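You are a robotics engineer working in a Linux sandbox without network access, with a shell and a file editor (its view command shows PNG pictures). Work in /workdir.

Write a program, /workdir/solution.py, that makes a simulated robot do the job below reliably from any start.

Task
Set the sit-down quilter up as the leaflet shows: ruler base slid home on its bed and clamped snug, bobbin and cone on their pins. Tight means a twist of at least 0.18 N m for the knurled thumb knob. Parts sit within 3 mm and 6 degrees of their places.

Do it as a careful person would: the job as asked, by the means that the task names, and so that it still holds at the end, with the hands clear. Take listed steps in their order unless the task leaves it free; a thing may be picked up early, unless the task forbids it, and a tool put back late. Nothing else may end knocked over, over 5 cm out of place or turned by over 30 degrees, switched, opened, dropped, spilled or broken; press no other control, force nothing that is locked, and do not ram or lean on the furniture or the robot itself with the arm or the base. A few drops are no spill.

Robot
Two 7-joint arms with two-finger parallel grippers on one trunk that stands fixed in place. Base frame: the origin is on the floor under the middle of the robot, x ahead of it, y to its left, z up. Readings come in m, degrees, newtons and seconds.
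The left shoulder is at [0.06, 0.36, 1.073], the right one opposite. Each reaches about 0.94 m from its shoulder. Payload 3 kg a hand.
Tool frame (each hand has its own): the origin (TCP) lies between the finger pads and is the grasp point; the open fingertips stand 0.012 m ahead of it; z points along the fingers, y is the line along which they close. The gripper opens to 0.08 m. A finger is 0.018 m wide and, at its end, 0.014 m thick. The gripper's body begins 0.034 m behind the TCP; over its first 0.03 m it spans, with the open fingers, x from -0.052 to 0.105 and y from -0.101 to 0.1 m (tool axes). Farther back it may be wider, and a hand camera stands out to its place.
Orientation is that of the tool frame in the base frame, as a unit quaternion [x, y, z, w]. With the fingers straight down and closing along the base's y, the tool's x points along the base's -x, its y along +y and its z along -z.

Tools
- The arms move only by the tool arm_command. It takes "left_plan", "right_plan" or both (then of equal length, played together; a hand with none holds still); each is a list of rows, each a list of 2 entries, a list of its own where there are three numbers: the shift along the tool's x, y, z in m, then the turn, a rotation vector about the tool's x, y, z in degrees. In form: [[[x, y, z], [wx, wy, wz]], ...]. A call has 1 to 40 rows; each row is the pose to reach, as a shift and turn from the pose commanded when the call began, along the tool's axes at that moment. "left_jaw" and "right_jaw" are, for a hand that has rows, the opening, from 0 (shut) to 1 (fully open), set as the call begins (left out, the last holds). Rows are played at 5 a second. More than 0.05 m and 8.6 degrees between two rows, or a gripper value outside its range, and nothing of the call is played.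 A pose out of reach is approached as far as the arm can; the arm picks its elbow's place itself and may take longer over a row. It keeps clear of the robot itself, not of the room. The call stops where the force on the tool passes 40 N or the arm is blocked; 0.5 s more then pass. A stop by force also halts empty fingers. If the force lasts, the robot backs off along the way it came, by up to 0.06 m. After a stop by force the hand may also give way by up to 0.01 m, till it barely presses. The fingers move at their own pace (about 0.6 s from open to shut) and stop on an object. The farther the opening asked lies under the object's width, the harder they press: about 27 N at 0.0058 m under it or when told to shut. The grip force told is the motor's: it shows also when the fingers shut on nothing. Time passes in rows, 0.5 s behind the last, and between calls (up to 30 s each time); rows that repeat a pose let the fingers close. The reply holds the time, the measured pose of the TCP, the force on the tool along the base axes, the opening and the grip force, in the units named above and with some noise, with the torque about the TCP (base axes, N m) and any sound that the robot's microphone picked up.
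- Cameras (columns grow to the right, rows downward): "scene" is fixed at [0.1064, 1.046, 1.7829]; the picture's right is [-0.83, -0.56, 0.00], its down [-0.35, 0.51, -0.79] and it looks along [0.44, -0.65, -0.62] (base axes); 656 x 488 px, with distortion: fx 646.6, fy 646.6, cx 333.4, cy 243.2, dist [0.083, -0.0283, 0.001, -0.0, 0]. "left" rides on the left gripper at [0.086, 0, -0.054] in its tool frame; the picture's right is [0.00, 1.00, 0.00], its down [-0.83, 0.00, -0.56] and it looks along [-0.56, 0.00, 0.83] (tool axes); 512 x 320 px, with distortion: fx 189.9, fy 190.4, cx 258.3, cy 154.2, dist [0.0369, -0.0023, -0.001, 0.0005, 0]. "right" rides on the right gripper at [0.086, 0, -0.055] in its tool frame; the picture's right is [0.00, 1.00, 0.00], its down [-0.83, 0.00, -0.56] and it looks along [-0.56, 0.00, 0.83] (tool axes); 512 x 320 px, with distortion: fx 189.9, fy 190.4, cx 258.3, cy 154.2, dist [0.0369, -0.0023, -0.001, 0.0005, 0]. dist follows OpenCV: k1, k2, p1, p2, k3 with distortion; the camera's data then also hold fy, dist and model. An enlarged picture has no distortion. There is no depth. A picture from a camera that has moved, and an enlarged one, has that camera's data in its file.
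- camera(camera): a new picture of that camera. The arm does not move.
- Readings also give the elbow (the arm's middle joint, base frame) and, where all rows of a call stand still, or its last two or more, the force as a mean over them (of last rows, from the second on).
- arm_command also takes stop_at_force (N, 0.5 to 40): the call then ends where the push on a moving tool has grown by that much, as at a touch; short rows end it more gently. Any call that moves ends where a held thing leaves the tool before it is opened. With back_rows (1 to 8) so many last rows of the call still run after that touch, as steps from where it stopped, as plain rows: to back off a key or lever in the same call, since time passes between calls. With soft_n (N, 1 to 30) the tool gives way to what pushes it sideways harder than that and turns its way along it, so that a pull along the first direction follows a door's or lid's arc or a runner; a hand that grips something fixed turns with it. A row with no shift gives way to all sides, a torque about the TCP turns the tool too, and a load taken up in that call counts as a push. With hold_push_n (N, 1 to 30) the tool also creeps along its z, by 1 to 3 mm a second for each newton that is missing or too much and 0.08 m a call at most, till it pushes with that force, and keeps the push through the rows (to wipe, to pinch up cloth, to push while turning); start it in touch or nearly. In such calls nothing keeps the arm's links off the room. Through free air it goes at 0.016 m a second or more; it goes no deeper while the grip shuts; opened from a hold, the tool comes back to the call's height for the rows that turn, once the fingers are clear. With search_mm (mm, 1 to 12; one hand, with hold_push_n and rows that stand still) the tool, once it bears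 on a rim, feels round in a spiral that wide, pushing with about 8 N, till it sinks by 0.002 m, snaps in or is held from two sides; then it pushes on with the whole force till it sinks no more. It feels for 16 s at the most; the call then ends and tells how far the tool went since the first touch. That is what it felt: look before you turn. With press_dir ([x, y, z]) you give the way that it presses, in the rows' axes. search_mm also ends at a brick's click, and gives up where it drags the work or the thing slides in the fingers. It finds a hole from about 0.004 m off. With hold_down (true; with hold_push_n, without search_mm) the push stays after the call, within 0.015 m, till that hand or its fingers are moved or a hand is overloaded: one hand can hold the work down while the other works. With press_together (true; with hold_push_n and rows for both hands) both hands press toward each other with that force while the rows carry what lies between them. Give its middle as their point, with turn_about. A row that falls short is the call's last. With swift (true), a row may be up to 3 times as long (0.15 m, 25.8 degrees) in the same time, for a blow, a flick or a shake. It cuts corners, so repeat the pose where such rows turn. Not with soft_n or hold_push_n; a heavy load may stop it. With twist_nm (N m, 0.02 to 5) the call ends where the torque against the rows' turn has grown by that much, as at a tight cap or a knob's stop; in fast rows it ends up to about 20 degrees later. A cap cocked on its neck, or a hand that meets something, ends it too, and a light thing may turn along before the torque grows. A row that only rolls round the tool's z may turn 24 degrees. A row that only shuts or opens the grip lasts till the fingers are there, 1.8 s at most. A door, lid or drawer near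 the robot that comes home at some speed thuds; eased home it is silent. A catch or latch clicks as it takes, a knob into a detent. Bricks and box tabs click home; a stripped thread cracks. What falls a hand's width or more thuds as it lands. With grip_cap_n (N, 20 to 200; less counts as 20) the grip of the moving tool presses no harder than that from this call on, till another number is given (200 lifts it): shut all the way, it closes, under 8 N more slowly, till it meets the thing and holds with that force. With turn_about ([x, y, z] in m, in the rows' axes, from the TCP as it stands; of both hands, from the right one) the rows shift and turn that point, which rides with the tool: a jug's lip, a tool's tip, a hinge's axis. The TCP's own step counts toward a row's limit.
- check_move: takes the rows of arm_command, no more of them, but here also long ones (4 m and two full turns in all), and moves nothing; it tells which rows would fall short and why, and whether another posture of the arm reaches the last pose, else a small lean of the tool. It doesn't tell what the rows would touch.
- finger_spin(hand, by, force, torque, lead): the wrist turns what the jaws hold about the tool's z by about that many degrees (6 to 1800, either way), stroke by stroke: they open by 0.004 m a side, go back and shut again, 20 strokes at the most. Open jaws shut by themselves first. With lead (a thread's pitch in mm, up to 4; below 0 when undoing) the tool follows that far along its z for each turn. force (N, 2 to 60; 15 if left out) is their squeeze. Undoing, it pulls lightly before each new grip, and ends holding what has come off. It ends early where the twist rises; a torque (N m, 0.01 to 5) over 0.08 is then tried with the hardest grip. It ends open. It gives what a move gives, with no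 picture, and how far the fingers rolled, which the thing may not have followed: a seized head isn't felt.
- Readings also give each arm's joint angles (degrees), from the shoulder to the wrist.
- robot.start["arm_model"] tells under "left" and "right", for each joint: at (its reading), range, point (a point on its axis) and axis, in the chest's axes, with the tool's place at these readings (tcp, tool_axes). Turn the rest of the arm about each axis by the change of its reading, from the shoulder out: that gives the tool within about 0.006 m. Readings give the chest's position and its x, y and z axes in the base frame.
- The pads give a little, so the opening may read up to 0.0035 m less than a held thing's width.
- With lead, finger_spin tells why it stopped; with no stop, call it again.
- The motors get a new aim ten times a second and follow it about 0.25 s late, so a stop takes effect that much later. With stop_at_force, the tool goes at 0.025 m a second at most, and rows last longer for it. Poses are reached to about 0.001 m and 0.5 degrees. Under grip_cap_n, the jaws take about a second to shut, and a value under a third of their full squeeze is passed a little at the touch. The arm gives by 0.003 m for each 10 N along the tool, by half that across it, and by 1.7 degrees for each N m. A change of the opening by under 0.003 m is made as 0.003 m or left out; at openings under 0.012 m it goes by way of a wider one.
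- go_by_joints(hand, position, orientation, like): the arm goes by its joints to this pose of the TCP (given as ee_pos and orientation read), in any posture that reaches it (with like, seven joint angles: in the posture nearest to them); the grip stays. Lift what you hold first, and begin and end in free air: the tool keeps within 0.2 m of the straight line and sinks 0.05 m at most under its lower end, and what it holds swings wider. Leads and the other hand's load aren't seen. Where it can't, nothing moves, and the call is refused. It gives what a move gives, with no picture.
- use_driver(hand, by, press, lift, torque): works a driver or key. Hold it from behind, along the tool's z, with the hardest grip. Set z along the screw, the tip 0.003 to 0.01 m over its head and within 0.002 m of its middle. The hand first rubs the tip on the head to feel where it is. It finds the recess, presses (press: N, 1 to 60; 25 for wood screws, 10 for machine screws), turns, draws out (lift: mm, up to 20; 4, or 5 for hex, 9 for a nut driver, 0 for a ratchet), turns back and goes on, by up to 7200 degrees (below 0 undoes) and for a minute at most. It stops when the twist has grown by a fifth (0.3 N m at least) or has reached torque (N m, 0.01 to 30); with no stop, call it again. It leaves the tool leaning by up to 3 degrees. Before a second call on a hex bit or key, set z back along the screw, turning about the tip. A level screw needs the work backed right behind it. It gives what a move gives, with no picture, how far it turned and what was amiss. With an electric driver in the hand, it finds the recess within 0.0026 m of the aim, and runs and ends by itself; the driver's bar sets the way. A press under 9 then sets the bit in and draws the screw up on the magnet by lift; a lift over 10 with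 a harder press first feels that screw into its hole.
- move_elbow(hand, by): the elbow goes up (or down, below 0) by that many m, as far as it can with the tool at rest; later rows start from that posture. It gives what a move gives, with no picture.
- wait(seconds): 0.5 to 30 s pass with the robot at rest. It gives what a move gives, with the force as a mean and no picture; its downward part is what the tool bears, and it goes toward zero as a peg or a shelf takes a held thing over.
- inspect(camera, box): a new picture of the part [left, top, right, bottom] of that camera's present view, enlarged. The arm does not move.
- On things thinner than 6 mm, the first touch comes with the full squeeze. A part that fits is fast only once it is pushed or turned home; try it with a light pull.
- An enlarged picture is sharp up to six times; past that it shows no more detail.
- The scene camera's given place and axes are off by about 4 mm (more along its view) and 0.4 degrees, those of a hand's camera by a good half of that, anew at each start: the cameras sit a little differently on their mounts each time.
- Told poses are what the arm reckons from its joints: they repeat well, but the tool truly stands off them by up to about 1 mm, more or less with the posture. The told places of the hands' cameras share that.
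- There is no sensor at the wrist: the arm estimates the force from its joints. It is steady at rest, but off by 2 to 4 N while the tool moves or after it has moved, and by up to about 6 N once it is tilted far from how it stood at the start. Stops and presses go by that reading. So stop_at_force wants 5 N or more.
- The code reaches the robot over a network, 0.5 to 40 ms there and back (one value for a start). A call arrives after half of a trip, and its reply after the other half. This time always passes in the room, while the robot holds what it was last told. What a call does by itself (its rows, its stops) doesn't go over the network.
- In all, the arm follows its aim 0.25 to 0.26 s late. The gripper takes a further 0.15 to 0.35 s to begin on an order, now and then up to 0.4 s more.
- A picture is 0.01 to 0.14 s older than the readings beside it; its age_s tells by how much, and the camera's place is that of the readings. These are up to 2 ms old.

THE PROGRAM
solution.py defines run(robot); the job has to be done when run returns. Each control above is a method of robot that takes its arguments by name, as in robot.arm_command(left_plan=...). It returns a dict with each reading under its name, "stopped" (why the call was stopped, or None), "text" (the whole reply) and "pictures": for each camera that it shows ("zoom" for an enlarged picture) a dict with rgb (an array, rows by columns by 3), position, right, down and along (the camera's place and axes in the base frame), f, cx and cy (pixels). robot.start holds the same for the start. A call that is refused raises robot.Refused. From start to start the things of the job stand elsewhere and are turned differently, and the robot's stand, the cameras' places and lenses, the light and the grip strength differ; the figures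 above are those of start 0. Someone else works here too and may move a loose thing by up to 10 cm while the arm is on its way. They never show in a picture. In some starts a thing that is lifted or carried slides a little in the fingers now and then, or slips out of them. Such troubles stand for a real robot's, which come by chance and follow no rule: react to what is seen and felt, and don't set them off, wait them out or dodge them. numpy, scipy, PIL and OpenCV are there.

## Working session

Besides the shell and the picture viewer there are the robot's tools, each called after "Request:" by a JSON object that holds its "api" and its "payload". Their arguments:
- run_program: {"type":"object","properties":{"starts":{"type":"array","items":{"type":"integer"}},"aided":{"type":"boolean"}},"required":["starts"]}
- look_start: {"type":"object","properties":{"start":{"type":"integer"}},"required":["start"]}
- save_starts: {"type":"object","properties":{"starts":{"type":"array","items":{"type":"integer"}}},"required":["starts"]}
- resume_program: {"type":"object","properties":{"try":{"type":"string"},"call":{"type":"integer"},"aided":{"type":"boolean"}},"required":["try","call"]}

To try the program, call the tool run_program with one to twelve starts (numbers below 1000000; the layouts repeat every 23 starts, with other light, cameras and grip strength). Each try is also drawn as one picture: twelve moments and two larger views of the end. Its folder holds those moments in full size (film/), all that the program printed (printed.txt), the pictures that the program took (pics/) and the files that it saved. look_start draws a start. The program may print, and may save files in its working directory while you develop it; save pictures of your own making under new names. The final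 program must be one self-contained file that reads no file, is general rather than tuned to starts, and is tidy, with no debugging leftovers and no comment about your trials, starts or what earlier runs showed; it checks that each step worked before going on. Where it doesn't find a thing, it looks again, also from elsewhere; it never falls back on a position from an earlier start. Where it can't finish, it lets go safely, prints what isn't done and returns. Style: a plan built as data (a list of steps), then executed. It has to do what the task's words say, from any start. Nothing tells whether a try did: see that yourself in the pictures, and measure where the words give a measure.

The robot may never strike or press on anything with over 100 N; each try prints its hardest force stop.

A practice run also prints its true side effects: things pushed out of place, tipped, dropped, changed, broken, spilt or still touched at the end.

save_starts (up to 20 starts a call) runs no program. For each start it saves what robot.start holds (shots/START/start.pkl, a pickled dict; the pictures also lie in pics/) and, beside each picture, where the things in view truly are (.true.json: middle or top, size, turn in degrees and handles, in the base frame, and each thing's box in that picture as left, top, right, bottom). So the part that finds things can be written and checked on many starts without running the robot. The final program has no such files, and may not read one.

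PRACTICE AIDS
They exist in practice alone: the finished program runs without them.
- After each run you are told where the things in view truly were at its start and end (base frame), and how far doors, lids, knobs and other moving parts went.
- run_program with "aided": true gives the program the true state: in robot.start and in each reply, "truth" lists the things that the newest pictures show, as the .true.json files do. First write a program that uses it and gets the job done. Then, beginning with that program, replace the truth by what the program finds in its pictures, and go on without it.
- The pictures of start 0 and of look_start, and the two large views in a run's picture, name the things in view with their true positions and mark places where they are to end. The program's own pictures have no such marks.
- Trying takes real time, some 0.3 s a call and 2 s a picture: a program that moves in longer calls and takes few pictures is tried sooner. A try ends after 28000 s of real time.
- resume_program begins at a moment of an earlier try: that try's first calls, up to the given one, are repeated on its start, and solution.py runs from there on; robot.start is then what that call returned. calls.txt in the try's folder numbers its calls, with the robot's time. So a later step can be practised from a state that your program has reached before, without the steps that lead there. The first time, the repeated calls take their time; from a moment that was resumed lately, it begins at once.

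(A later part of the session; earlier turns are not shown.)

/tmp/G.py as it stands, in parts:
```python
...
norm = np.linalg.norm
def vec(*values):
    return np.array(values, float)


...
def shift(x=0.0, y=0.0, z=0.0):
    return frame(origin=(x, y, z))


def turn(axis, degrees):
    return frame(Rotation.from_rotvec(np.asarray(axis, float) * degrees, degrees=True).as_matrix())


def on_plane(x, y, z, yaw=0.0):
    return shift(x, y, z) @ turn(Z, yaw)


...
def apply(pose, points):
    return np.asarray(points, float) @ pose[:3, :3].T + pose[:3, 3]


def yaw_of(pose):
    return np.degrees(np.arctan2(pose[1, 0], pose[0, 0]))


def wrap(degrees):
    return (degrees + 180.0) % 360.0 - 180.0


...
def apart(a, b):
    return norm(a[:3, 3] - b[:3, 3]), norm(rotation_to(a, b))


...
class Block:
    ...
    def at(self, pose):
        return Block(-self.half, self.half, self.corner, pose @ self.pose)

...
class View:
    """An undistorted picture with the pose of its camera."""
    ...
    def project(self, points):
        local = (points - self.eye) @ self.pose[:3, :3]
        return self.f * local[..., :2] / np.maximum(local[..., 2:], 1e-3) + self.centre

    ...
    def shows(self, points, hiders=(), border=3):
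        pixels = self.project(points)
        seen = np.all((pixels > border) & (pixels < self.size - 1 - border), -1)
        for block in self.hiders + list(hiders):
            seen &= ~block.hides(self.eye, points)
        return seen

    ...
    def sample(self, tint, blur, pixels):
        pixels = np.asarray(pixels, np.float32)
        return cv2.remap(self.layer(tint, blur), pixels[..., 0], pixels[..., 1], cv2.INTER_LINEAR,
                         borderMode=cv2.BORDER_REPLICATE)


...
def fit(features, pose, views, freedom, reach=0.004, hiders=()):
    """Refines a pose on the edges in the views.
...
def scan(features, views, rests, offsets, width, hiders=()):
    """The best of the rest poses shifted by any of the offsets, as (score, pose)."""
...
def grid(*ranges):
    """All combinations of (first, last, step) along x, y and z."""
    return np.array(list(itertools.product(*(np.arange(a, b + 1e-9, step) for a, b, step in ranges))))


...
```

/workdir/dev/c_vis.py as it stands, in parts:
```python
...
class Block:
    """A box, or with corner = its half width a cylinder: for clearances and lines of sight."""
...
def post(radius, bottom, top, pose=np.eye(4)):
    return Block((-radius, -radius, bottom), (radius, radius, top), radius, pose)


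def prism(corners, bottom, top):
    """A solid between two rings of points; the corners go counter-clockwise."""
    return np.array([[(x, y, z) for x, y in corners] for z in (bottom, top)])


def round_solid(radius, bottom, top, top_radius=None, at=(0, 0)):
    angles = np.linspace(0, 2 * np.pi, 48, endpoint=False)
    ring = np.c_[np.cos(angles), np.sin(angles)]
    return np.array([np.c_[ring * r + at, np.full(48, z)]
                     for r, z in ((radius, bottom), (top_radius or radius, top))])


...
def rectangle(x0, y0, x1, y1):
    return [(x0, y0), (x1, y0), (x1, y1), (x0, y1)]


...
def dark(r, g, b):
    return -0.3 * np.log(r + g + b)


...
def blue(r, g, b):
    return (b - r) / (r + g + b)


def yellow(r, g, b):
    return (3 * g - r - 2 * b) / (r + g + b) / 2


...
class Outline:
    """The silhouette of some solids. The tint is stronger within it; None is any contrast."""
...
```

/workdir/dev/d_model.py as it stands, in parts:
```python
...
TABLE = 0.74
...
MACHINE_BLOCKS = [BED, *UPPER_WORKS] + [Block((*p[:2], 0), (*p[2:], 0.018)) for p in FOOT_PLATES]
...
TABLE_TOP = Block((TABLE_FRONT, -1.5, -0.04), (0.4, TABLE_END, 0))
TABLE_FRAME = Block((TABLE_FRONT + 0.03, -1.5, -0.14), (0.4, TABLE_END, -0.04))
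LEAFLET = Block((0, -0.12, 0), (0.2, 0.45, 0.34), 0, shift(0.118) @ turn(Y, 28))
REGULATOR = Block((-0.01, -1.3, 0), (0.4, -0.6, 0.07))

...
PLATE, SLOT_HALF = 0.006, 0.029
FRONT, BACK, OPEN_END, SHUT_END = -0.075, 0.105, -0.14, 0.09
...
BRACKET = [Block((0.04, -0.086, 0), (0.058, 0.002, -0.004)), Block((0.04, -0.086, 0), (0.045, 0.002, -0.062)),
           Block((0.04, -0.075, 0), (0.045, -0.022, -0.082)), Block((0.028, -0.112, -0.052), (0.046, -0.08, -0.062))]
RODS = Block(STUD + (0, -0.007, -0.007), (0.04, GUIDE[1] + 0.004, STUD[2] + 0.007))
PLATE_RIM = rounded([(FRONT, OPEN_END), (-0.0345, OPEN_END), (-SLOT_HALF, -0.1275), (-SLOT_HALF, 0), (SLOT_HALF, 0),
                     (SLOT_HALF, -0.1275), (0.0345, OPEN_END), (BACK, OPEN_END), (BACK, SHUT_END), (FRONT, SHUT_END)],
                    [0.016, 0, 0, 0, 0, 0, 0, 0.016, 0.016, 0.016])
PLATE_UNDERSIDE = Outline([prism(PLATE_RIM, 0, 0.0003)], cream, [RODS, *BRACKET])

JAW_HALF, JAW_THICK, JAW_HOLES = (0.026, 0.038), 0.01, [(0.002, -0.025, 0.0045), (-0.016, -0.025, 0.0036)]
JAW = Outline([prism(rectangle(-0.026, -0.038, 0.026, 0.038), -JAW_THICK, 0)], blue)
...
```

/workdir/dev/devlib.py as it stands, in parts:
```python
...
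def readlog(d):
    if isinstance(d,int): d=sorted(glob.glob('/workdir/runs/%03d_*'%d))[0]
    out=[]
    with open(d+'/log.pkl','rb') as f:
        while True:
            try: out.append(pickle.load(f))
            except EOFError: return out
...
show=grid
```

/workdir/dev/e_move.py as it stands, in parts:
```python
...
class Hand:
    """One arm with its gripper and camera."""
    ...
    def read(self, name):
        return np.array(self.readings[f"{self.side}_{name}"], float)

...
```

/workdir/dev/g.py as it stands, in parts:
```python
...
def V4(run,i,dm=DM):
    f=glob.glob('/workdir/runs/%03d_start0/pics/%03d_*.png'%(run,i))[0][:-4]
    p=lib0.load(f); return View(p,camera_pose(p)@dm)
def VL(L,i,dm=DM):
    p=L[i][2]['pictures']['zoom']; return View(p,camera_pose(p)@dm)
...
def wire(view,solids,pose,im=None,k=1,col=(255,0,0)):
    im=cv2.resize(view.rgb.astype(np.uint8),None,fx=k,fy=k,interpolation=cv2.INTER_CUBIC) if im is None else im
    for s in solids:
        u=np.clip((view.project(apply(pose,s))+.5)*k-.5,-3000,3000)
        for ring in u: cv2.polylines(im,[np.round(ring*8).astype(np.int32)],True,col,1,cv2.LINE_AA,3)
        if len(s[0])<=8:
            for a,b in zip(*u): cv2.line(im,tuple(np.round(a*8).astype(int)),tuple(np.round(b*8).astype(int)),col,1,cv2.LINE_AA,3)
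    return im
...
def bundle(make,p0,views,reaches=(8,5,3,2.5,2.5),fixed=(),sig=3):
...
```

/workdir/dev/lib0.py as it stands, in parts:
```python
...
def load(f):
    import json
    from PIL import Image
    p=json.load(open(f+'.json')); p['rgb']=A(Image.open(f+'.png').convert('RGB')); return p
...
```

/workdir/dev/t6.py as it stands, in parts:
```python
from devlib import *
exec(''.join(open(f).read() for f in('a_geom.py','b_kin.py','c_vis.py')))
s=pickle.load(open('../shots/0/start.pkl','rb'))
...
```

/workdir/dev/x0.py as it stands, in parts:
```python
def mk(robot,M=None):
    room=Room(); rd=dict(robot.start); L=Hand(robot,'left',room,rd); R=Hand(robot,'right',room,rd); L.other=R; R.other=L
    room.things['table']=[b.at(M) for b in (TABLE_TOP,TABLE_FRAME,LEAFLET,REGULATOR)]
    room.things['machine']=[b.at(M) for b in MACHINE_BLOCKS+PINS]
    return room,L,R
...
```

View /workdir/pics/a.png

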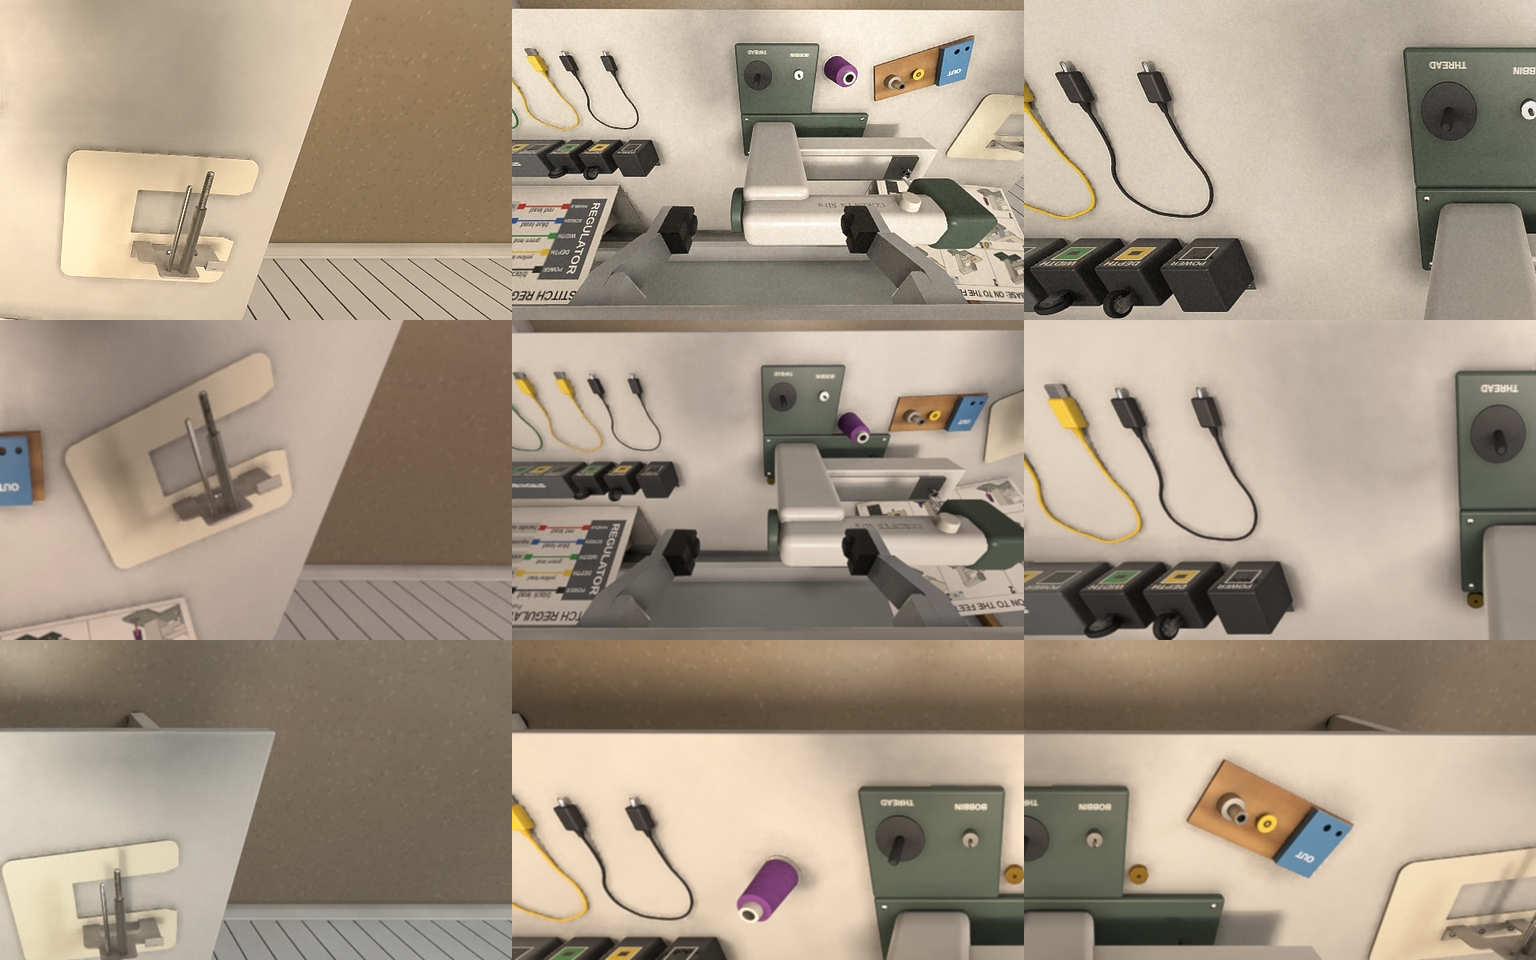

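```bash
cd /workdir/dev
cat > t25.py <<'E'
from g import *
S=pickle.load(open('survey.pkl','rb'))
L9=D.readlog(9)
ims=[VL(L9,i).rgb.astype(np.uint8) for i in (24,33,44)]+[V4(4,i).rgb.astype(np.uint8) for i in (20,23,27)]
D.show(ims,3)
E
python3 t25.py
```

```text
(no output)
```

View /workdir/pics/a.png

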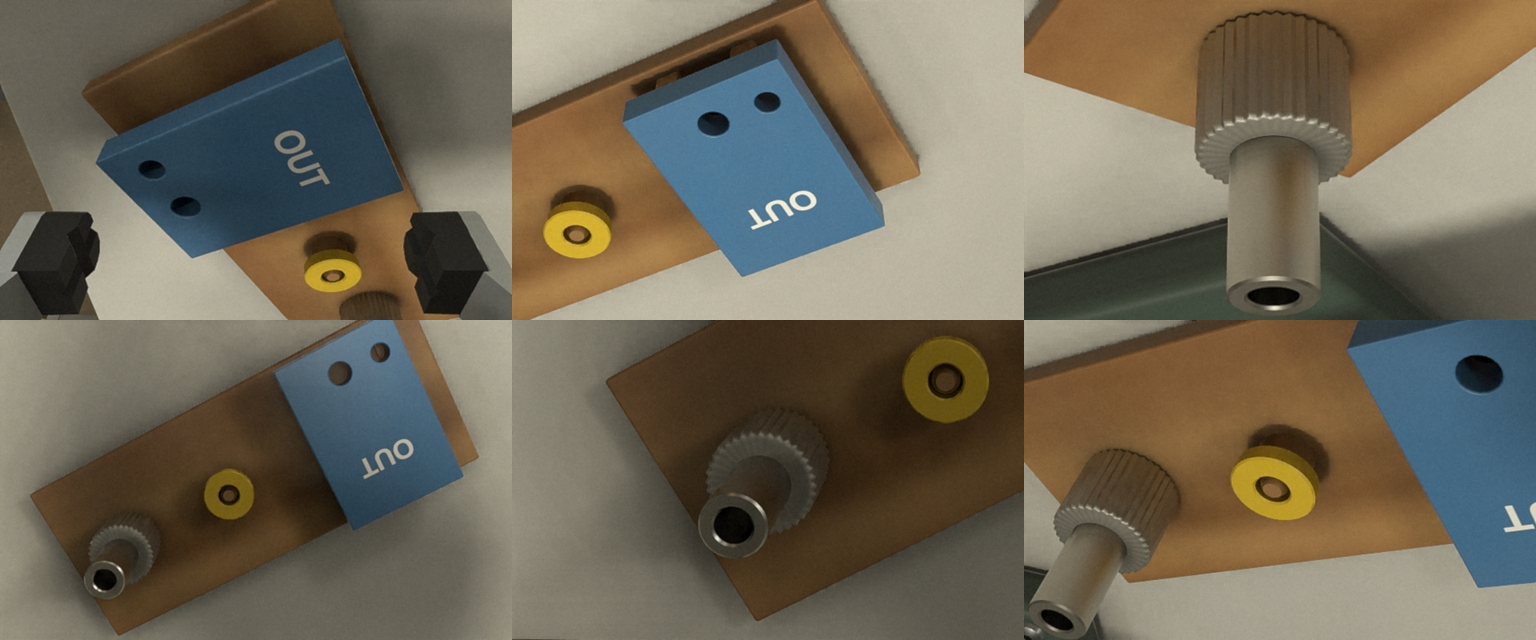

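```bash
cd /workdir/dev && python3 - <<'E'
s=open('d_model.py').read()
s=s[:s.index("JAW_HALF, JAW_THICK")]
s=s.replace("REGULATOR = Block((-0.01, -1.3, 0), (0.4, -0.6, 0.07))","REGULATOR = [Block((-0.01, -1.3, 0), (0.4, -0.6, 0.07)), Block((-0.22, -1.3, 0), (0, -0.6, 0.014))]")
s+='''PLATE_TOP = Outline([prism(PLATE_RIM, PLATE - 0.0003, PLATE)], cream)
PLATE_BLOCKS = [Block((FRONT, OPEN_END, 0), (BACK, SHUT_END, PLATE))]


def discs(spots, z, tint, hiders=()):
    return Outline([round_solid(r, z - 0.0001, z + 0.0001, at=(x, y)) for x, y, r in spots], tint, hiders)


class Part:
    """A loose thing.

    Its features are outlines to look for, its blocks the room it takes and its rests the ways it can
    stand on a flat support. Its twins are poses with the same outline, which only its marks tell apart.
    """

    def __init__(self, name, features, blocks, rests, middle, radius, marks=(), twins=(), turned=True):
        self.name, self.features, self.blocks, self.rests = name, features, blocks, rests
        self.middle, self.radius, self.marks, self.twins = vec(*middle), radius, list(marks), list(twins)
        self.turned = turned

    def centre(self, pose):
        return apply(pose, self.middle)


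def all_round(rest, last=360, step=10):
    return [turn(Z, yaw) @ rest for yaw in range(0, last, step)]


BASE = Part("ruler base", [PLATE_UNDERSIDE], PLATE_BLOCKS + BRACKET + [RODS],
            all_round(shift(-0.015, -0.025, PLATE) @ turn(X, 180), step=8), (0.015, -0.025, 0), 0.14, turned=False)

# The jaw: origin in the middle of the face marked OUT, y toward its top.
JAW_THICK, JAW_HOLES = 0.01, [(0.002, -0.025, 0.0045), (-0.016, -0.025, 0.0036)]
JAW_FLIP = shift(z=-JAW_THICK) @ turn(Y, 180)
JAW_CORE = Block((-0.026, -0.038, -0.0095), (0.026, 0.038, -0.0005))
JAW = Part("clamp jaw", [Outline([prism(rectangle(-0.026, -0.038, 0.026, 0.038), -JAW_THICK, 0)], blue)],
           [Block((-0.026, -0.038, -JAW_THICK), (0.026, 0.038, 0))], all_round(shift(z=JAW_THICK), 180),
           (0, 0, -0.005), 0.04, [discs(JAW_HOLES, z, unblue, [JAW_CORE]) for z in (0, -JAW_THICK)],
           [turn(Z, 180), JAW_FLIP, JAW_FLIP @ turn(Z, 180)], turned=False)

# The turned parts: origin in the middle of the face that they stand on.
WASHER_THICK, KNOB_HEAD, KNOB_LENGTH, BOBBIN_HEIGHT = 0.0049, 0.0203, 0.0478, 0.011
WASHER = Part("washer", [Outline([round_solid(0.0109, 0, WASHER_THICK)], yellow)], [post(0.0109, 0, WASHER_THICK)],
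              [np.eye(4)], (0, 0, 0.0025), 0.011)
KNOB = Part("knob", [Outline([round_solid(0.014, 0, KNOB_HEAD), round_solid(0.0079, KNOB_HEAD, KNOB_LENGTH)], None),
                     discs([(0, 0, 0.00415)], KNOB_LENGTH, dark, [post(0.006, 0, KNOB_LENGTH - 0.0005)])],
            [post(0.014, 0, KNOB_HEAD), post(0.008, 0, KNOB_LENGTH)], [np.eye(4)], (0, 0, 0.02), 0.022)
BOBBIN = Part("bobbin", [Outline([round_solid(0.0125, 0, BOBBIN_HEIGHT)], brassy)], [post(0.0125, 0, BOBBIN_HEIGHT)],
              [np.eye(4)], (0, 0, 0.0055), 0.013)
CONE = Part("cone", [Outline([round_solid(0.0235, 0.0088, 0.0868, 0.019)], purple)],
            [post(0.0245, 0, 0.05), post(0.0215, 0, 0.087), post(0.011, 0, 0.1)], [np.eye(4)], (0, 0, 0.048), 0.035)

# The board that the clamp's parts are laid out on: origin on the table under the washer's peg.
BOARD_TOP, ON_RISERS, JAW_ON_BOARD, KNOB_ON_BOARD = 0.008, 0.016, -0.067, 0.052
BOARD_BLOCKS = [Block((-0.108, -0.042, 0), (0.074, 0.042, BOARD_TOP)), post(0.008, 0, ON_RISERS), post(0.003, 0, 0.0215),
                Block((-0.088, -0.036, 0), (-0.046, 0.036, ON_RISERS))]
'''
open('d_model.py','w').write(s)
s=open('c_vis.py').read()
s=s.replace('''def yellow(r, g, b):''','''def unblue(r, g, b):
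    return dark(r, g, b) - blue(r, g, b)


def yellow(r, g, b):''')
open('c_vis.py','w').write(s)
for f in ('g.py','x0.py'):
    s=open(f).read().replace("(TABLE_TOP,TABLE_FRAME,LEAFLET,REGULATOR)","(TABLE_TOP,TABLE_FRAME,LEAFLET,*REGULATOR)"); open(f,'w').write(s)
E
cat > t26.py <<'E'
from g import *
S=pickle.load(open('survey.pkl','rb'))
L9=D.readlog(9)
vs=[VL(L9,i) for i in (24,27,30,33,36,39)]+[V4(4,i) for i in (20,21,22,23,27)]
P=on_plane(0.6805,0.195,TABLE,-62)
def mk(p):
    q={k:v/1000 for k,v in p.items()}
    return [Outline([prism(rectangle(q['x0'],q['y0'],q['x1'],q['y1']),0,0.008)],brassy,[Block((-0.094,-0.039,0.016),(-0.04,0.039,0.026)),post(0.014,0,0.056,shift(0.052))])],P@turn(Z,p['a'])
p=bundle(mk,dict(x0=-105,x1=72,y0=-35,y1=35,a=0),vs,(20,14,8,5,3,2.5),sig=10)
F,pose=mk(p)
ims=[]
for v in vs[:6]:
    im=wire(v,F[0].solids,pose)
    wire(v,[round_solid(0.007,0.008,0.016),round_solid(0.003,0.016,0.021)]+[prism(rectangle(-0.067+a-0.003,-0.033,-0.067+a+0.003,0.033),0.008,0.016) for a in (-0.014,0.014)],pose,im,col=(0,255,0)); ims.append(im)
D.show(ims,3)
E
python3 t26.py
```

```text
share 0.8 x0=-106.46±0.05 x1=73.34±0.40 y0=-39.19±0.05 y1=40.09±0.06 a=-0.46±0.04
```

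View /workdir/pics/a.png

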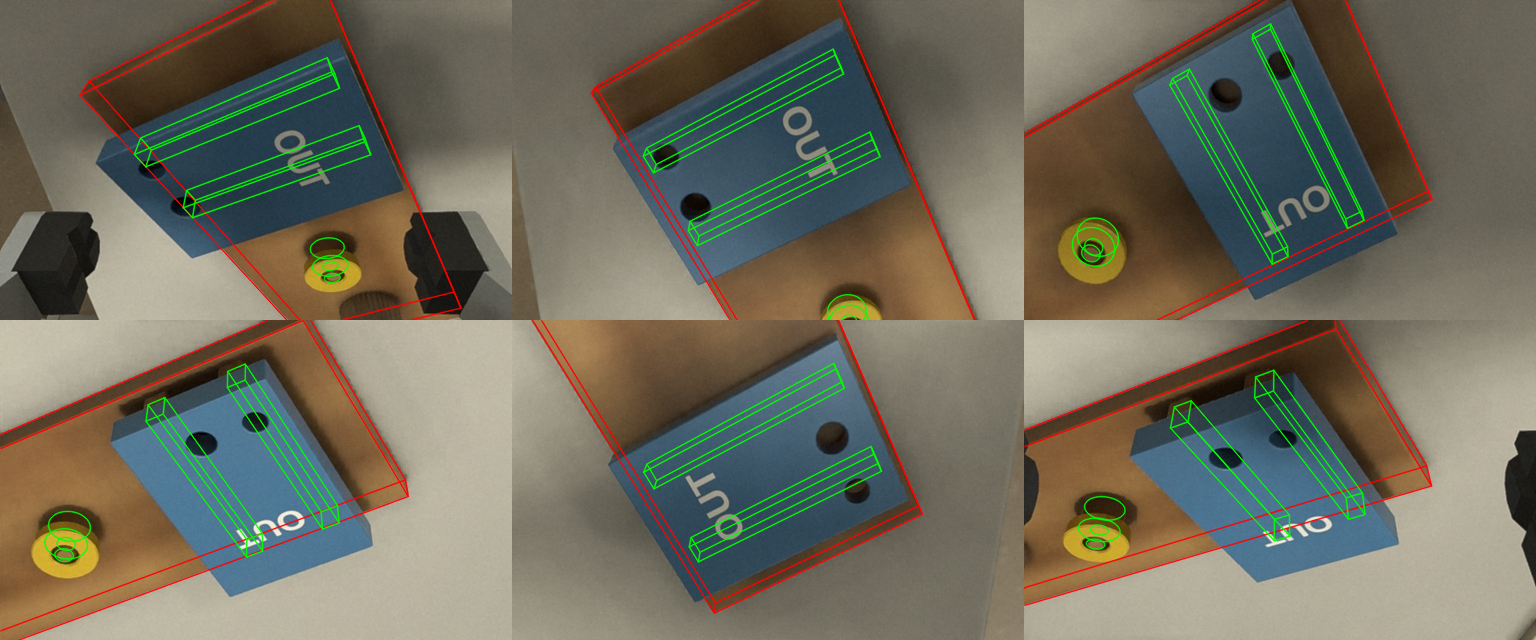

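```bash
cd /workdir/dev && python3 - <<'E'
s=open('d_model.py').read()
s=s[:s.index("# The board that")]
s+='''# The board that the clamp's parts are laid out on, the jaw and the washer on risers.
BOARD_TOP, RISER_TOP = 0.008, 0.016
BOARD = Part("parts board", [Outline([prism(rectangle(-0.09, -0.04, 0.09, 0.04), 0, BOARD_TOP)], brassy)],
             [Block((-0.09, -0.04, 0), (0.09, 0.04, BOARD_TOP))], all_round(np.eye(4), 180), (0, 0, 0.004), 0.08, turned=False)
RISERS = [Block((-0.07, -0.036, 0), (0.07, 0.036, RISER_TOP)), Block((-0.02, -0.004, 0), (0.02, 0.004, 0.0215))]
'''
open('d_model.py','w').write(s)
E
cat > f_find.py <<'E'


# ---------------------------------------------------------------- finding things

def likely_spots(part, views, spots, hiders, count):
    """Where, on a grid (rows, columns, 3) of spots, the pictures show a patch of the part's tint and size."""
    tint, cell = part.features[0].tint, norm(spots[0, 0] - spots[0, 1])
    best = np.zeros(spots.shape[:2])
    for view in views:
        seen = view.shows(spots, hiders)
        if seen.any():
            level = view.sample(tint or dark, 0.7, view.project(spots))
            patch, around = (ndimage.gaussian_filter(level * seen, k * part.radius / cell)
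                             / (ndimage.gaussian_filter(1.0 * seen, k * part.radius / cell) + 1e-6) for k in (0.4, 1.2))
            best = np.maximum(best, seen * (patch - around))
    peaks = np.argwhere((best == ndimage.maximum_filter(best, int(1.5 * part.radius / cell))) & (best > 0.004))
    return [spots[tuple(peak)] for peak in sorted(peaks, key=lambda peak: -best[tuple(peak)])[:count]]


def sharpest(views, point, hiders, count=3):
    """The views that show a point best, one for each place of a camera."""
    chosen = []
    for view in sorted(views, key=lambda view: norm(view.eye - point) / view.f):
        if view.shows(point, hiders, 12) and all(norm(view.eye - other.eye) > 0.01 for other in chosen):
            chosen.append(view)
    return chosen[:count]


def evidence(features, pose, views, width, hiders=()):
    """How well (up to 1) the tints inside and outside of the outlines agree with the pose."""
    return scan(features, views, [pose], np.zeros((1, 3)), width, hiders)[0]


def on_support(pose, lengths, yaw, lean=0.0):
    """The freedom, in a pose's own axes, to shift, to turn about the vertical and to lean."""
    up = np.abs(pose[2, :3])
    return np.r_[lengths[0] + (lengths[1] - lengths[0]) * up, lean + (yaw - lean) * up]


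def match(part, views, spot, heights, hiders):
    """The part's best pose on a support near the spot, as (certainty, pose)."""
    views = sharpest(views, spot, hiders)
    spread, step = 0.5 * part.radius + 0.006, 0.0015 + 0.045 * part.radius
    best = 0.0, None
    for height in heights if views else ():
        eye, level = views[0].eye, height + part.centre(part.rests[0])[2]
        x, y, _ = eye + (spot - eye) * (level - eye[2]) / (spot[2] - eye[2])
        score, pose = scan(part.features, views, [shift(x, y, height) @ rest for rest in part.rests],
                           grid((-spread, spread, step), (-spread, spread, step), (0, 0, 1)), 0.75 * step, hiders)
        if score > 0.2:
            pose, share = fit(part.features, pose, views, on_support(pose, (0.01, 0.0003), 6), 1.2 * step, hiders)
            certainty = share * evidence(part.features, pose, views, 0.6 * step, hiders)
            best = max(best, (certainty, pose), key=lambda found: found[0])
    if best[1] is not None and part.twins:
        poses = [best[1]] + [best[1] @ twin for twin in part.twins]
        best = best[0], max(poses, key=lambda pose: evidence(part.marks, pose, views, 0.002, hiders))
    return best
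E
cat > t27.py <<'E'
from g import *
import time
S=pickle.load(open('survey.pkl','rb'))
for s in map(int,sys.argv[1:]):
    M=on_plane(*S[s]['M'][:2,3],TABLE,yaw_of(S[s]['M']))
    vs=[View(*v) for v in S[s]['vs']]
    hid=[b.at(M) for b in MACHINE_BLOCKS]
    T=S[s]['T']
    for part,key,hs in ((BASE,'base',[0]),(BOARD,'washer',[0]),(JAW,'jaw',[0,.016]),(WASHER,'washer',[0,.016]),(KNOB,'knob',[0,.008]),(BOBBIN,'bobbin',[0]),(CONE,'cone',[0])):
        t=time.time()
        xs,ys=np.meshgrid(np.arange(-0.26,0.16,0.004),np.arange(-0.6,0.44,0.004))
        spots=apply(M,np.stack([xs,ys,0*xs+hs[-1]+part.centre(part.rests[0])[2]],-1))
        res=[match(part,vs,p,[TABLE+h for h in hs],hid) for p in likely_spots(part,vs,spots,hid,8 if part is KNOB else 4)]
        o=''
        for c,P in res:
            if P is None: o+=' -'; continue
            e=(part.centre(P)-T[key]['centre'])*1e3 if key in T else vec(999,999,999)
            o+=f" {c:.2f}"+(f"*({e[0]:.0f},{e[1]:.0f},{e[2]:.0f}"+(f",{wrap(yaw_of(P)-T[key]['yaw']):.0f},{P[2,2]:.0f}" if part is JAW else '')+")" if norm(e[:2])<25 else '')
        print(s,key if part is not BOARD else 'board',o,'%.1fs'%(time.time()-t))
E
python3 t27.py 0 1 2 3 > o1.txt & python3 t27.py 4 5 6 7 > o2.txt; wait; cat o1.txt o2.txt
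```

```text
0 base  0.11 0.91*(5,-3,-37) 0.06 0.04 1.5s
0 board  0.54*(-3,6,-14) 0.08 - 0.37 0.6s
0 jaw  0.85*(2,-2,-0,-1,1) 0.03 0.06 - 0.9s
0 washer  0.06 0.14 0.11 0.20 0.4s
0 knob  0.37 0.15 0.27 0.37 0.17 0.14 0.14 - 1.1s
0 bobbin  0.90*(0,-1,1) - - 0.04 0.2s
0 cone  0.99*(0,-0,-2) 0.01 - - 0.2s
1 base  0.10 0.79*(1,3,-37) 0.06 0.04 1.5s
1 board  0.46*(3,10,-14) - - 0.48 0.6s
1 jaw  0.99*(-1,3,0,-0,1) 0.07 0.06 0.05 1.1s
1 washer  0.26 0.16 0.76*(-0,3,1) 0.08 0.4s
1 knob  0.16 0.44 0.14 - 0.38 0.22 0.65*(0,3,-4) 0.07 1.1s
1 bobbin  0.45*(1,4,0) 0.44*(1,4,0) - - 0.2s
1 cone  0.93*(1,2,-2) 0.15 0.01 - 0.2s
2 base  0.29 0.68*(4,-1,-37) 0.03 0.05 1.3s
2 board  0.15*(3,3,-14) - 0.06 - 0.6s
2 jaw  0.40*(3,-3,-0,-0,1) 0.11 0.03 0.07 1.0s
2 washer  0.07 0.23 0.21 0.16 0.4s
2 knob  0.11 0.36 0.27 0.17 - - - 0.11 1.0s
2 bobbin  0.44*(-0,3,0) - - 0.08 0.2s
2 cone  0.79*(0,2,-2) 0.16 - - 0.2s
3 base  0.10 0.58*(3,2,-37) - 0.07 1.4s
3 board  0.29*(-3,5,-14) - 0.11 - 0.5s
3 jaw  0.32*(5,-3,-16,-0,1) 0.10 - 0.05 1.0s
3 washer  0.09 0.07 0.04 0.26*(5,-5,-16) 0.4s
3 knob  0.18 0.39 0.16 - 0.15 0.11 0.10 0.25 1.2s
3 bobbin  - 0.10 0.06 - 0.2s
3 cone  0.53*(1,4,-2) - 0.14 - 0.2s
4 base  0.19 0.13 0.04 1.2s
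4 board  0.27 - - - 0.6s
4 jaw  0.58*(1,-3,0,-1,1) 0.36 - 0.08 0.9s
4 washer  0.21 0.23 0.52*(1,0,0) 0.13 0.3s
4 knob  0.29 0.08 0.15 0.14 0.13 0.24 - 0.38 1.1s
4 bobbin  0.64*(2,1,0) 0.06 - 0.08 0.3s
4 cone  0.93*(-1,-0,-2) 0.00 - - 0.2s
5 base  0.09 0.83*(2,1,-37) 0.04 0.11 1.1s
5 board  0.33 - 0.07 - 0.5s
5 jaw  0.98*(-0,1,-0,0,1) 0.14 0.07 0.04 0.8s
5 washer  0.31 0.12 0.15 0.39*(-0,0,1) 0.4s
5 knob  - 0.13 0.24 - 0.38 0.27 0.23 0.17 0.8s
5 bobbin  0.98*(-1,0,1) 0.08 0.10 0.07 0.2s
5 cone  0.79*(-1,2,-2) 0.03 - - 0.2s
6 base  0.10 0.75*(2,1,-37) 0.06 0.05 1.4s
6 board  0.30*(-1,8,-14) - - 0.4s
6 jaw  0.67*(-1,1,-0,0,1) 0.12 0.04 0.09 1.1s
6 washer  0.30 0.20 0.64*(0,2,0) 0.24 0.4s
6 knob  0.42 0.18 0.15 0.10 0.16 - - 0.15 1.1s
6 bobbin  0.59*(1,3,0) 0.07 - 0.05 0.3s
6 cone  0.76*(-1,1,-2) 0.13 0.01 - 0.2s
7 base  0.18 0.18 - 1.0s
7 board  0.11*(3,5,-14) 0.11 - 0.5s
7 jaw  0.61*(3,-1,-0,-0,1) - 0.05 - 0.8s
7 washer  0.09 - - - 0.2s
7 knob  0.12 0.36 0.35 0.18 0.16 0.18 0.43 0.10 1.2s
7 bobbin  0.40*(3,-2,0) - 0.05 0.04 0.3s
7 cone  0.40*(3,-1,-2) - - 0.19 0.2s
```

```bash
cd /workdir/dev && python3 - <<'E'
s=open('f_find.py').read()
s=s.replace("best = np.maximum(best, seen * (patch - around))","best = np.maximum(best, seen * (patch - np.maximum(around, np.median(level[seen]))))")
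old=s[s.index("    best = 0.0, None\n    for height"):]
new='''    found = [(0.0, None)]
    for height in heights if views else ():
        eye, level = views[0].eye, height + part.centre(part.rests[0])[2]
        x, y, _ = eye + (spot - eye) * (level - eye[2]) / (spot[2] - eye[2])
        found.append(scan(part.features, views, [shift(x, y, height) @ rest for rest in part.rests],
                          grid((-spread, spread, step), (-spread, spread, step), (0, 0, 1)), 0.75 * step, hiders))
    score, pose = max(found, key=lambda candidate: candidate[0])
    if score < 0.2:
        return 0.0, None
    pose, share = fit(part.features, pose, views[:1], on_support(pose, (0.01, 0.0003), 6), 1.2 * step, hiders)
    pose = max([pose] + [pose @ twin for twin in part.twins],
               key=lambda pose: evidence(part.marks, pose, views[:1], 0.002, hiders))
    return share * min(evidence([feature], pose, views[:1], 0.6 * step, hiders) for feature in part.features), pose
'''
s=s.replace(old,new)
open('f_find.py','w').write(s)
s=open('t27.py').read().replace("for b in MACHINE_BLOCKS]","for b in MACHINE_BLOCKS+REGULATOR+[LEAFLET]]").replace("8 if part is KNOB else 4","8 if part is KNOB else 5")
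open('t27.py','w').write(s)
E
python3 t27.py 0 1 2 3 8 9 > o1.txt & python3 t27.py 4 5 6 7 10 11 > o2.txt; wait; cat o1.txt o2.txt | sort -k2,2 -k1,1n
```

```text
0 base  0.11 0.91*(5,-3,-37) 0.03 1.2s
1 base  0.13 0.92*(1,3,-37) 0.04 0.04 1.4s
2 base  0.14 0.91*(5,-1,-37) 0.00 1.2s
3 base  0.05 0.83*(3,2,-37) 0.30 0.00 0.02 1.6s
4 base  0.17 0.41 0.00 1.2s
5 base  0.12 0.83*(2,1,-37) - 0.9s
6 base  0.11 0.93*(2,2,-37) 0.00 1.2s
7 base  0.16 0.40 0.00 - 1.2s
8 base  0.16 0.11 0.25*(3,-15,-37) 0.04 0.14 1.8s
9 base  0.14 0.88*(4,-1,-37) 0.00 1.3s
10 base  0.05 0.89*(4,2,-37) 0.10 0.00 1.2s
11 base  0.34 0.92*(1,1,-37) 0.02 0.00 1.3s
0 board  0.41*(-2,5,-14) 0.08 - 0.08 0.6s
1 board  0.54*(3,10,-14) - - 0.48 0.6s
2 board  0.48*(1,9,-14) - 0.08 0.6s
3 board  0.32*(-1,10,-14) - 0.10 0.05 - 0.6s
4 board  0.36 - - - 0.6s
5 board  0.48 - 0.07 - 0.5s
6 board  0.46*(1,11,-14) - - 0.5s
7 board  0.39*(3,5,-14) - - 0.5s
8 board  0.39*(3,4,-14) - - - 0.6s
9 board  0.40*(-2,4,-14) - - 0.6s
10 board  0.37 0.06 0.04 0.5s
11 board  0.31 - 0.06 0.5s
0 bobbin  0.99*(0,-0,0) - - - - 0.2s
1 bobbin  0.14*(-0,2,1) 0.14*(0,2,1) - - - 0.2s
2 bobbin  0.99*(3,-2,1) - - 0.02 0.04 0.3s
3 bobbin  - 0.05 0.09 - - 0.3s
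4 bobbin  0.99*(2,1,0) 0.22 - 0.06 0.07 0.3s
5 bobbin  0.92*(-1,0,1) 0.15 0.14 0.24 0.12 0.3s
6 bobbin  0.97*(-1,1,0) 0.21 - 0.16 0.04 0.3s
7 bobbin  0.99*(3,-2,1) - 0.00 0.10 0.00 0.3s
8 bobbin  0.97*(-1,-4,0) 0.19 0.17 - - 0.3s
9 bobbin  0.98*(-2,-3,0) - - 0.03 0.13 0.3s
10 bobbin  0.00*(-1,1,0) - - 0.08 0.07 0.3s
11 bobbin  0.70*(0,1,0) 0.17 - 0.16 0.03 0.3s
0 cone  0.99*(0,-0,-2) - - - - 0.3s
1 cone  0.93*(1,2,-2) - - - 0.15 0.3s
2 cone  0.79*(0,2,-2) - - - - 0.3s
3 cone  0.99*(-1,-2,-2) - - - - 0.3s
4 cone  0.93*(-1,-0,-2) - - - - 0.3s
5 cone  0.79*(-1,2,-2) - - - - 0.3s
6 cone  0.76*(-1,1,-2) - - - - 0.3s
7 cone  1.00*(-2,-0,-2) - - - - 0.3s
8 cone  0.81*(0,-4,-2) - - - - 0.3s
9 cone  1.00*(-2,-2,-2) - - - - 0.3s
10 cone  0.92*(0,-1,-2) - - - - 0.3s
11 cone  0.79*(1,-1,-2) - - - - 0.3s
0 jaw  0.98*(2,-2,-0,-1,1) - 0.00 - 0.00 0.9s
1 jaw  0.99*(-1,3,-0,-0,1) - 0.00 - 0.00 0.9s
2 jaw  1.00*(3,-3,0,-0,1) 0.10 0.00 - 0.00 0.9s
3 jaw  0.92*(1,2,-0,-0,1) 0.08 0.07 0.10 - 1.2s
4 jaw  1.00*(1,1,-0,-1,1) 0.18 - - 0.00 0.8s
5 jaw  0.78*(4,1,-16,0,1) - - 0.03 0.00 0.7s
6 jaw  0.91*(1,2,-0,1,1) 0.20 - 0.06 0.00 0.9s
7 jaw  1.00*(3,-1,-0,-0,1) 0.09 0.01 - - 0.9s
8 jaw  0.99*(-1,-1,-0,-0,1) - 0.15 0.12 - 0.8s
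9 jaw  1.00*(1,-2,-0,-0,1) 0.08 0.00 - 0.00 0.9s
10 jaw  0.98*(1,0,-0,-0,1) 0.08 - 0.27 0.00 0.9s
11 jaw  0.99*(-0,-1,-0,1,1) 0.16 0.07 0.11 - 0.9s
0 knob  0.11 0.13 0.10 0.00 0.03 0.00 0.06 0.00 0.7s
1 knob  0.00 0.14 0.09 0.00 0.05 0.07 0.70*(0,3,-4) 0.01*(-1,8,-12) 0.6s
2 knob  0.00 0.07 0.00 0.00 0.00 0.00 0.00 0.24 0.5s
3 knob  0.21 0.11 0.00 0.00 0.00 0.06 0.23 0.05 0.6s
4 knob  0.00 0.00 0.14 0.00 0.12 0.00 0.00 0.00 0.6s
5 knob  0.00 0.19 0.17 0.26 0.00 0.19 0.04 0.03*(2,-17,-12) 0.5s
6 knob  0.00 0.06 0.00 0.00 0.12 0.00 0.00 0.00 0.6s
7 knob  0.00 0.00 0.08 0.00 0.01 0.13 0.19 0.23 0.6s
8 knob  0.00 0.06 0.01 0.18 0.00 0.00 0.00 0.00 0.6s
9 knob  0.00 0.03 0.00 0.17 0.13 0.38 0.27 0.00 0.6s
10 knob  0.02 0.00 0.11 0.06 0.00 0.00 0.00 0.00 0.6s
11 knob  0.21 0.15 0.00 0.18 0.00 0.00 0.11 0.00 0.6s
0 washer  0.32 0.20 0.78*(2,-2,0) - - 0.3s
1 washer  0.11 0.76*(0,3,0) - - - 0.3s
2 washer  0.10 0.35 0.83*(1,2,0) - - 0.3s
3 washer  0.87*(1,2,0) 0.00 0.00 - - 0.3s
4 washer  0.28 0.74*(1,1,0) 0.01 0.00 - 0.3s
5 washer  0.16 0.25 0.70*(-0,0,0) 0.09 - 0.3s
6 washer  0.26 0.79*(1,2,0) 0.26 - - 0.3s
7 washer  0.01 0.79*(3,-2,1) - 0.00 - 0.3s
8 washer  0.00 0.32 0.74*(0,-3,0) - - 0.3s
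9 washer  0.33 0.77*(-1,-3,0) 0.00 - - 0.3s
10 washer  0.00 0.74*(2,0,0) 0.09 0.00 - 0.3s
11 washer  0.47 0.83*(-0,-1,0) - - - 0.3s
```

```bash
cd /workdir && cat runs/010_start0/trace.txt | cut -c1-200 | head -50; python3 - <<'E'
import sys; sys.path.insert(0,'/workdir/dev')
import devlib as D
L=D.readlog(10)
print(L[5][0]); print([r['text'] for n,k,r in L if n=='arm_command'][3]); print([list(r) for n,k,r in L if n=='arm_command'][3])
E
```

```text
[3] arm l18 t5 [0.7551,0.5136,0.8947] F[0.73,0.61,-0.92] M[0.03,0.08,0.06] g0.0601/0.0 q[-10,40,-4,87,3,53,-22] {'left_jaw': 0.75} 
[4] arm l5 t6 [0.7551,0.5134,0.814] F[0.85,0.25,0.17] M[0.06,0.03,0.18] g0.0601/0.0 q[-10,48,-3,86,3,46,-22]  
[5] arm l3 t7 [0.755,0.5134,0.8151] F[0.36,-0.32,-0.08] M[0.09,-0.01,0.14] g0.0601/0.0 q[-10,47,-3,86,3,46,-22]  
[6] arm l3 t8 [0.7544,0.5142,0.814] F[1.16,0.13,0.56] M[0.05,0.03,0.19] g0.0601/0.1 q[-10,47,-3,86,3,46,-23]  
[7] arm l5 t10 [0.7544,0.5142,0.8141] F[1.09,0.43,0.69] M[-0.11,0.25,0.21] g0.0268/27.0 q[-10,47,-3,86,3,46,-23] {'left_jaw': 0.0} 
[8] arm l5 t12 [0.7544,0.5142,0.8141] F[1.07,0.63,0.73] M[0.22,-0.17,0.3] g0.0268/27.0 q[-10,47,-3,86,3,46,-23] {'left_jaw': 0.0} 
[9] arm l7 t14 [0.7545,0.5142,0.8543] F[-0.06,-0.56,-4.18] M[0.25,0.18,0.24] g0.0268/27.1 q[-10,44,-3,87,3,50,-22]  
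[10] wai l0 t15 [0.7545,0.5142,0.8543] F[-0.05,-0.51,-4.36] M[0.25,0.18,0.23] g0.0268/27.3 q[-10,43,-3,87,3,50,-22] {'seconds': 1} 
[10] wai r0 t15 [0.5225,-0.1559,1.1633] F[1.1,-0.5,-1.86] M[-0.07,0.15,-0.01] g0.0801/0.1 q[18,-10,5,116,1,74,23] {'seconds': 1} 
[12] arm l16 t19 [0.5736,0.537,0.8549] F[0.69,-1.01,-3.95] M[0.13,0.29,0.21] g0.0268/27.2 q[-4,20,-15,128,9,33,19]  
[13] arm l7 t21 [0.5731,0.537,0.8164] F[1.22,0.49,-2.22] M[-0.05,-0.19,0.14] g0.0266/26.9 q[-5,25,-13,128,12,28,17]  
None
[14] arm l5 t23 [0.5732,0.5372,0.8154] F[0.08,-0.13,-0.87] M[-0.07,-0.14,0.19] g0.0596/0.0 q[-5,25,-13,128,12,28,17] {'left_jaw': 0.75} 
[15] arm l8 t25 [0.5733,0.5374,0.9753] F[0.44,0.46,-0.69] M[0.1,0.21,0.16] g0.0596/0.1 q[-1,6,-18,126,2,48,24]  
0.8144821 [ 0.002  -0.0017  0.0001] [ 0.0007 -0.002  -0.0901]
[17] go_ l0 t26 [0.5249,0.4493,0.9118] F[0.2,0.7,-0.8] M[0.08,0.11,0.3] g0.0596/0.1 q[11,10,-14,131,-28,59,46]  
[18] go_ l0 t28 [0.5118,0.398,0.8983] F[-0.3,1.5,-2.9] M[0.27,0.16,-0.05] g0.0596/0.1 q[20,15,-7,135,-58,70,67]  
[19] go_ l0 t29 [0.537,0.3031,0.9098] F[-0.4,-0.9,-2.6] M[0.09,-0.19,0.02] g0.0596/0.2 q[33,19,-3,139,-89,81,89]  
[20] go_ l0 t31 [0.5126,0.4499,0.743] F[0.1,-1.5,-3.2] M[0.07,-0.34,0.21] g0.0596/0.1 q[27,50,-12,139,-117,85,101]  
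[21] arm l3 t32 [0.5127,0.4499,0.7431] F[-0.35,-1.54,-2.68] M[0.09,-0.24,0.14] g0.0396/0.1 q[27,50,-12,138,-117,85,100] {'left_jaw': 0.5} 
[22] arm l3 t33 [0.5119,0.4491,0.743] F[0.21,-1.18,-2.77] M[0.14,-0.36,0.05] g0.0396/0.0 q[27,50,-12,139,-117,86,102]  
[23] arm l3 t34 [0.512,0.4506,0.743] F[0.24,-2.15,-4.5] M[0.26,-0.51,0.11] g0.0396/0.0 q[27,50,-12,139,-117,85,101]  
[25] arm l7 t36 [0.5437,0.4824,0.7426] F[-0.29,-2.5,-2.03] M[-0.05,-0.31,0.13] g0.0396/0.0 q[24,51,-16,135,-122,82,100]  
[26] arm l3 t37 [0.5444,0.4814,0.7426] F[-1.21,-2.35,-2.57] M[-0.02,-0.3,0.0] g0.0396/0.0 q[24,51,-15,134,-122,82,100]  
[27] arm l3 t38 [0.5443,0.4814,0.7426] F[-1.37,-2.44,-2.46] M[-0.02,-0.31,0.01] g0.0396/0.0 q[24,51,-15,134,-122,82,100]  
[28] wai l0 t40 [0.5443,0.4814,0.7426] F[-1.35,-2.42,-2.46] M[-0.03,-0.29,0.01] g0.0396/0.1 q[24,51,-15,134,-122,82,100] {'seconds': 1} 
[28] wai r0 t40 [0.5224,-0.156,1.1633] F[0.85,-0.53,-0.7] M[0.08,0.0,0.02] g0.0801/0.1 q[18,-10,5,116,1,74,23] {'seconds': 1} 
[29] arm l5 t42 [0.5445,0.4814,0.743] F[-1.37,-1.51,-1.04] M[-0.03,-0.21,-0.12] g0.0059/27.3 q[24,51,-16,135,-122,82,100] {'left_jaw': 0.0} 
[30] arm l5 t43 [0.5445,0.4814,0.743] F[-1.22,-1.28,-0.44] M[-0.06,-0.21,-0.14] g0.0059/27.1 q[24,51,-16,135,-122,82,100] {'left_jaw': 0.0} 
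[32] arm l9 t46 [0.5436,0.4818,0.7932] F[0.08,-1.7,-7.23] M[-0.03,-0.04,0.08] g0.0059/26.6 q[26,41,-18,141,-124,80,97]  
[33] wai l0 t47 [0.5436,0.4819,0.7932] F[0.02,-1.74,-7.4] M[-0.01,-0.03,0.08] g0.0059/27.4 q[26,41,-18,141,-124,80,97] {'seconds': 1} 
[33] wai r0 t47 [0.5225,-0.1559,1.1633] F[0.94,-0.31,-1.77] M[0.08,-0.08,0.0] g0.0801/0.0 q[18,-10,5,116,1,74,23] {'seconds': 1} 
arm_command
t: 8.3
left_ee_pos: [0.7544, 0.5142, 0.814]
left_orientation: [0.075, 0.997, 0.0, 0.001]
left_force: [1.2, 0.1, 0.6]
left_mean force: [1.16, 0.13, 0.56]
left_wrist_torque: [0.05, 0.03, 0.19]
left_finger_gap: 0.0601
left_grasp_force: 0.1
left_joint angles: [-10.1, 47.4, -3.0, 86.3, 3.1, 46.3, -22.9]
left_elbow: [0.3428, 0.4149, 1.2261]
right_ee_pos: [0.5224, -0.1559, 1.1633]
right_orientation: [0.0, 1.0, 0.0, 0.0]
right_force: [0.5, 0.1, -0.6]
right_mean force: [0.39, 0.21, -0.72]
right_wrist_torque: [0.02, 0.07, 0.01]
right_finger_gap: 0.0801
right_grasp_force: 0.1
right_joint angles: [17.9, -10.2, 5.4, 116.4, 1.0, 73.8, 23.0]
right_elbow: [0.081, -0.3452, 1.3989]
left joints allow a turn about the tool's z of: [210.0, -160.0]
chest position: [-0.0002, 0.0001, 1.0731]
chest axes: [[1.0, 0.0, 0.0], [0.0, 1.0, 0.0], [0.0, 0.0, 1.0]]
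['stopped', 'text', 't', 'left_ee_pos', 'left_orientation', 'left_force', 'left_mean force', 'left_wrist_torque', 'left_finger_gap', 'left_grasp_force', 'left_joint angles', 'left_elbow', 'right_ee_pos', 'right_orientation', 'right_force', 'right_mean force', 'right_wrist_torque', 'right_finger_gap', 'right_grasp_force', 'right_joint angles', 'right_elbow', "left joints allow a turn about the tool's z of", 'chest position', 'chest axes', 'pictures']
```

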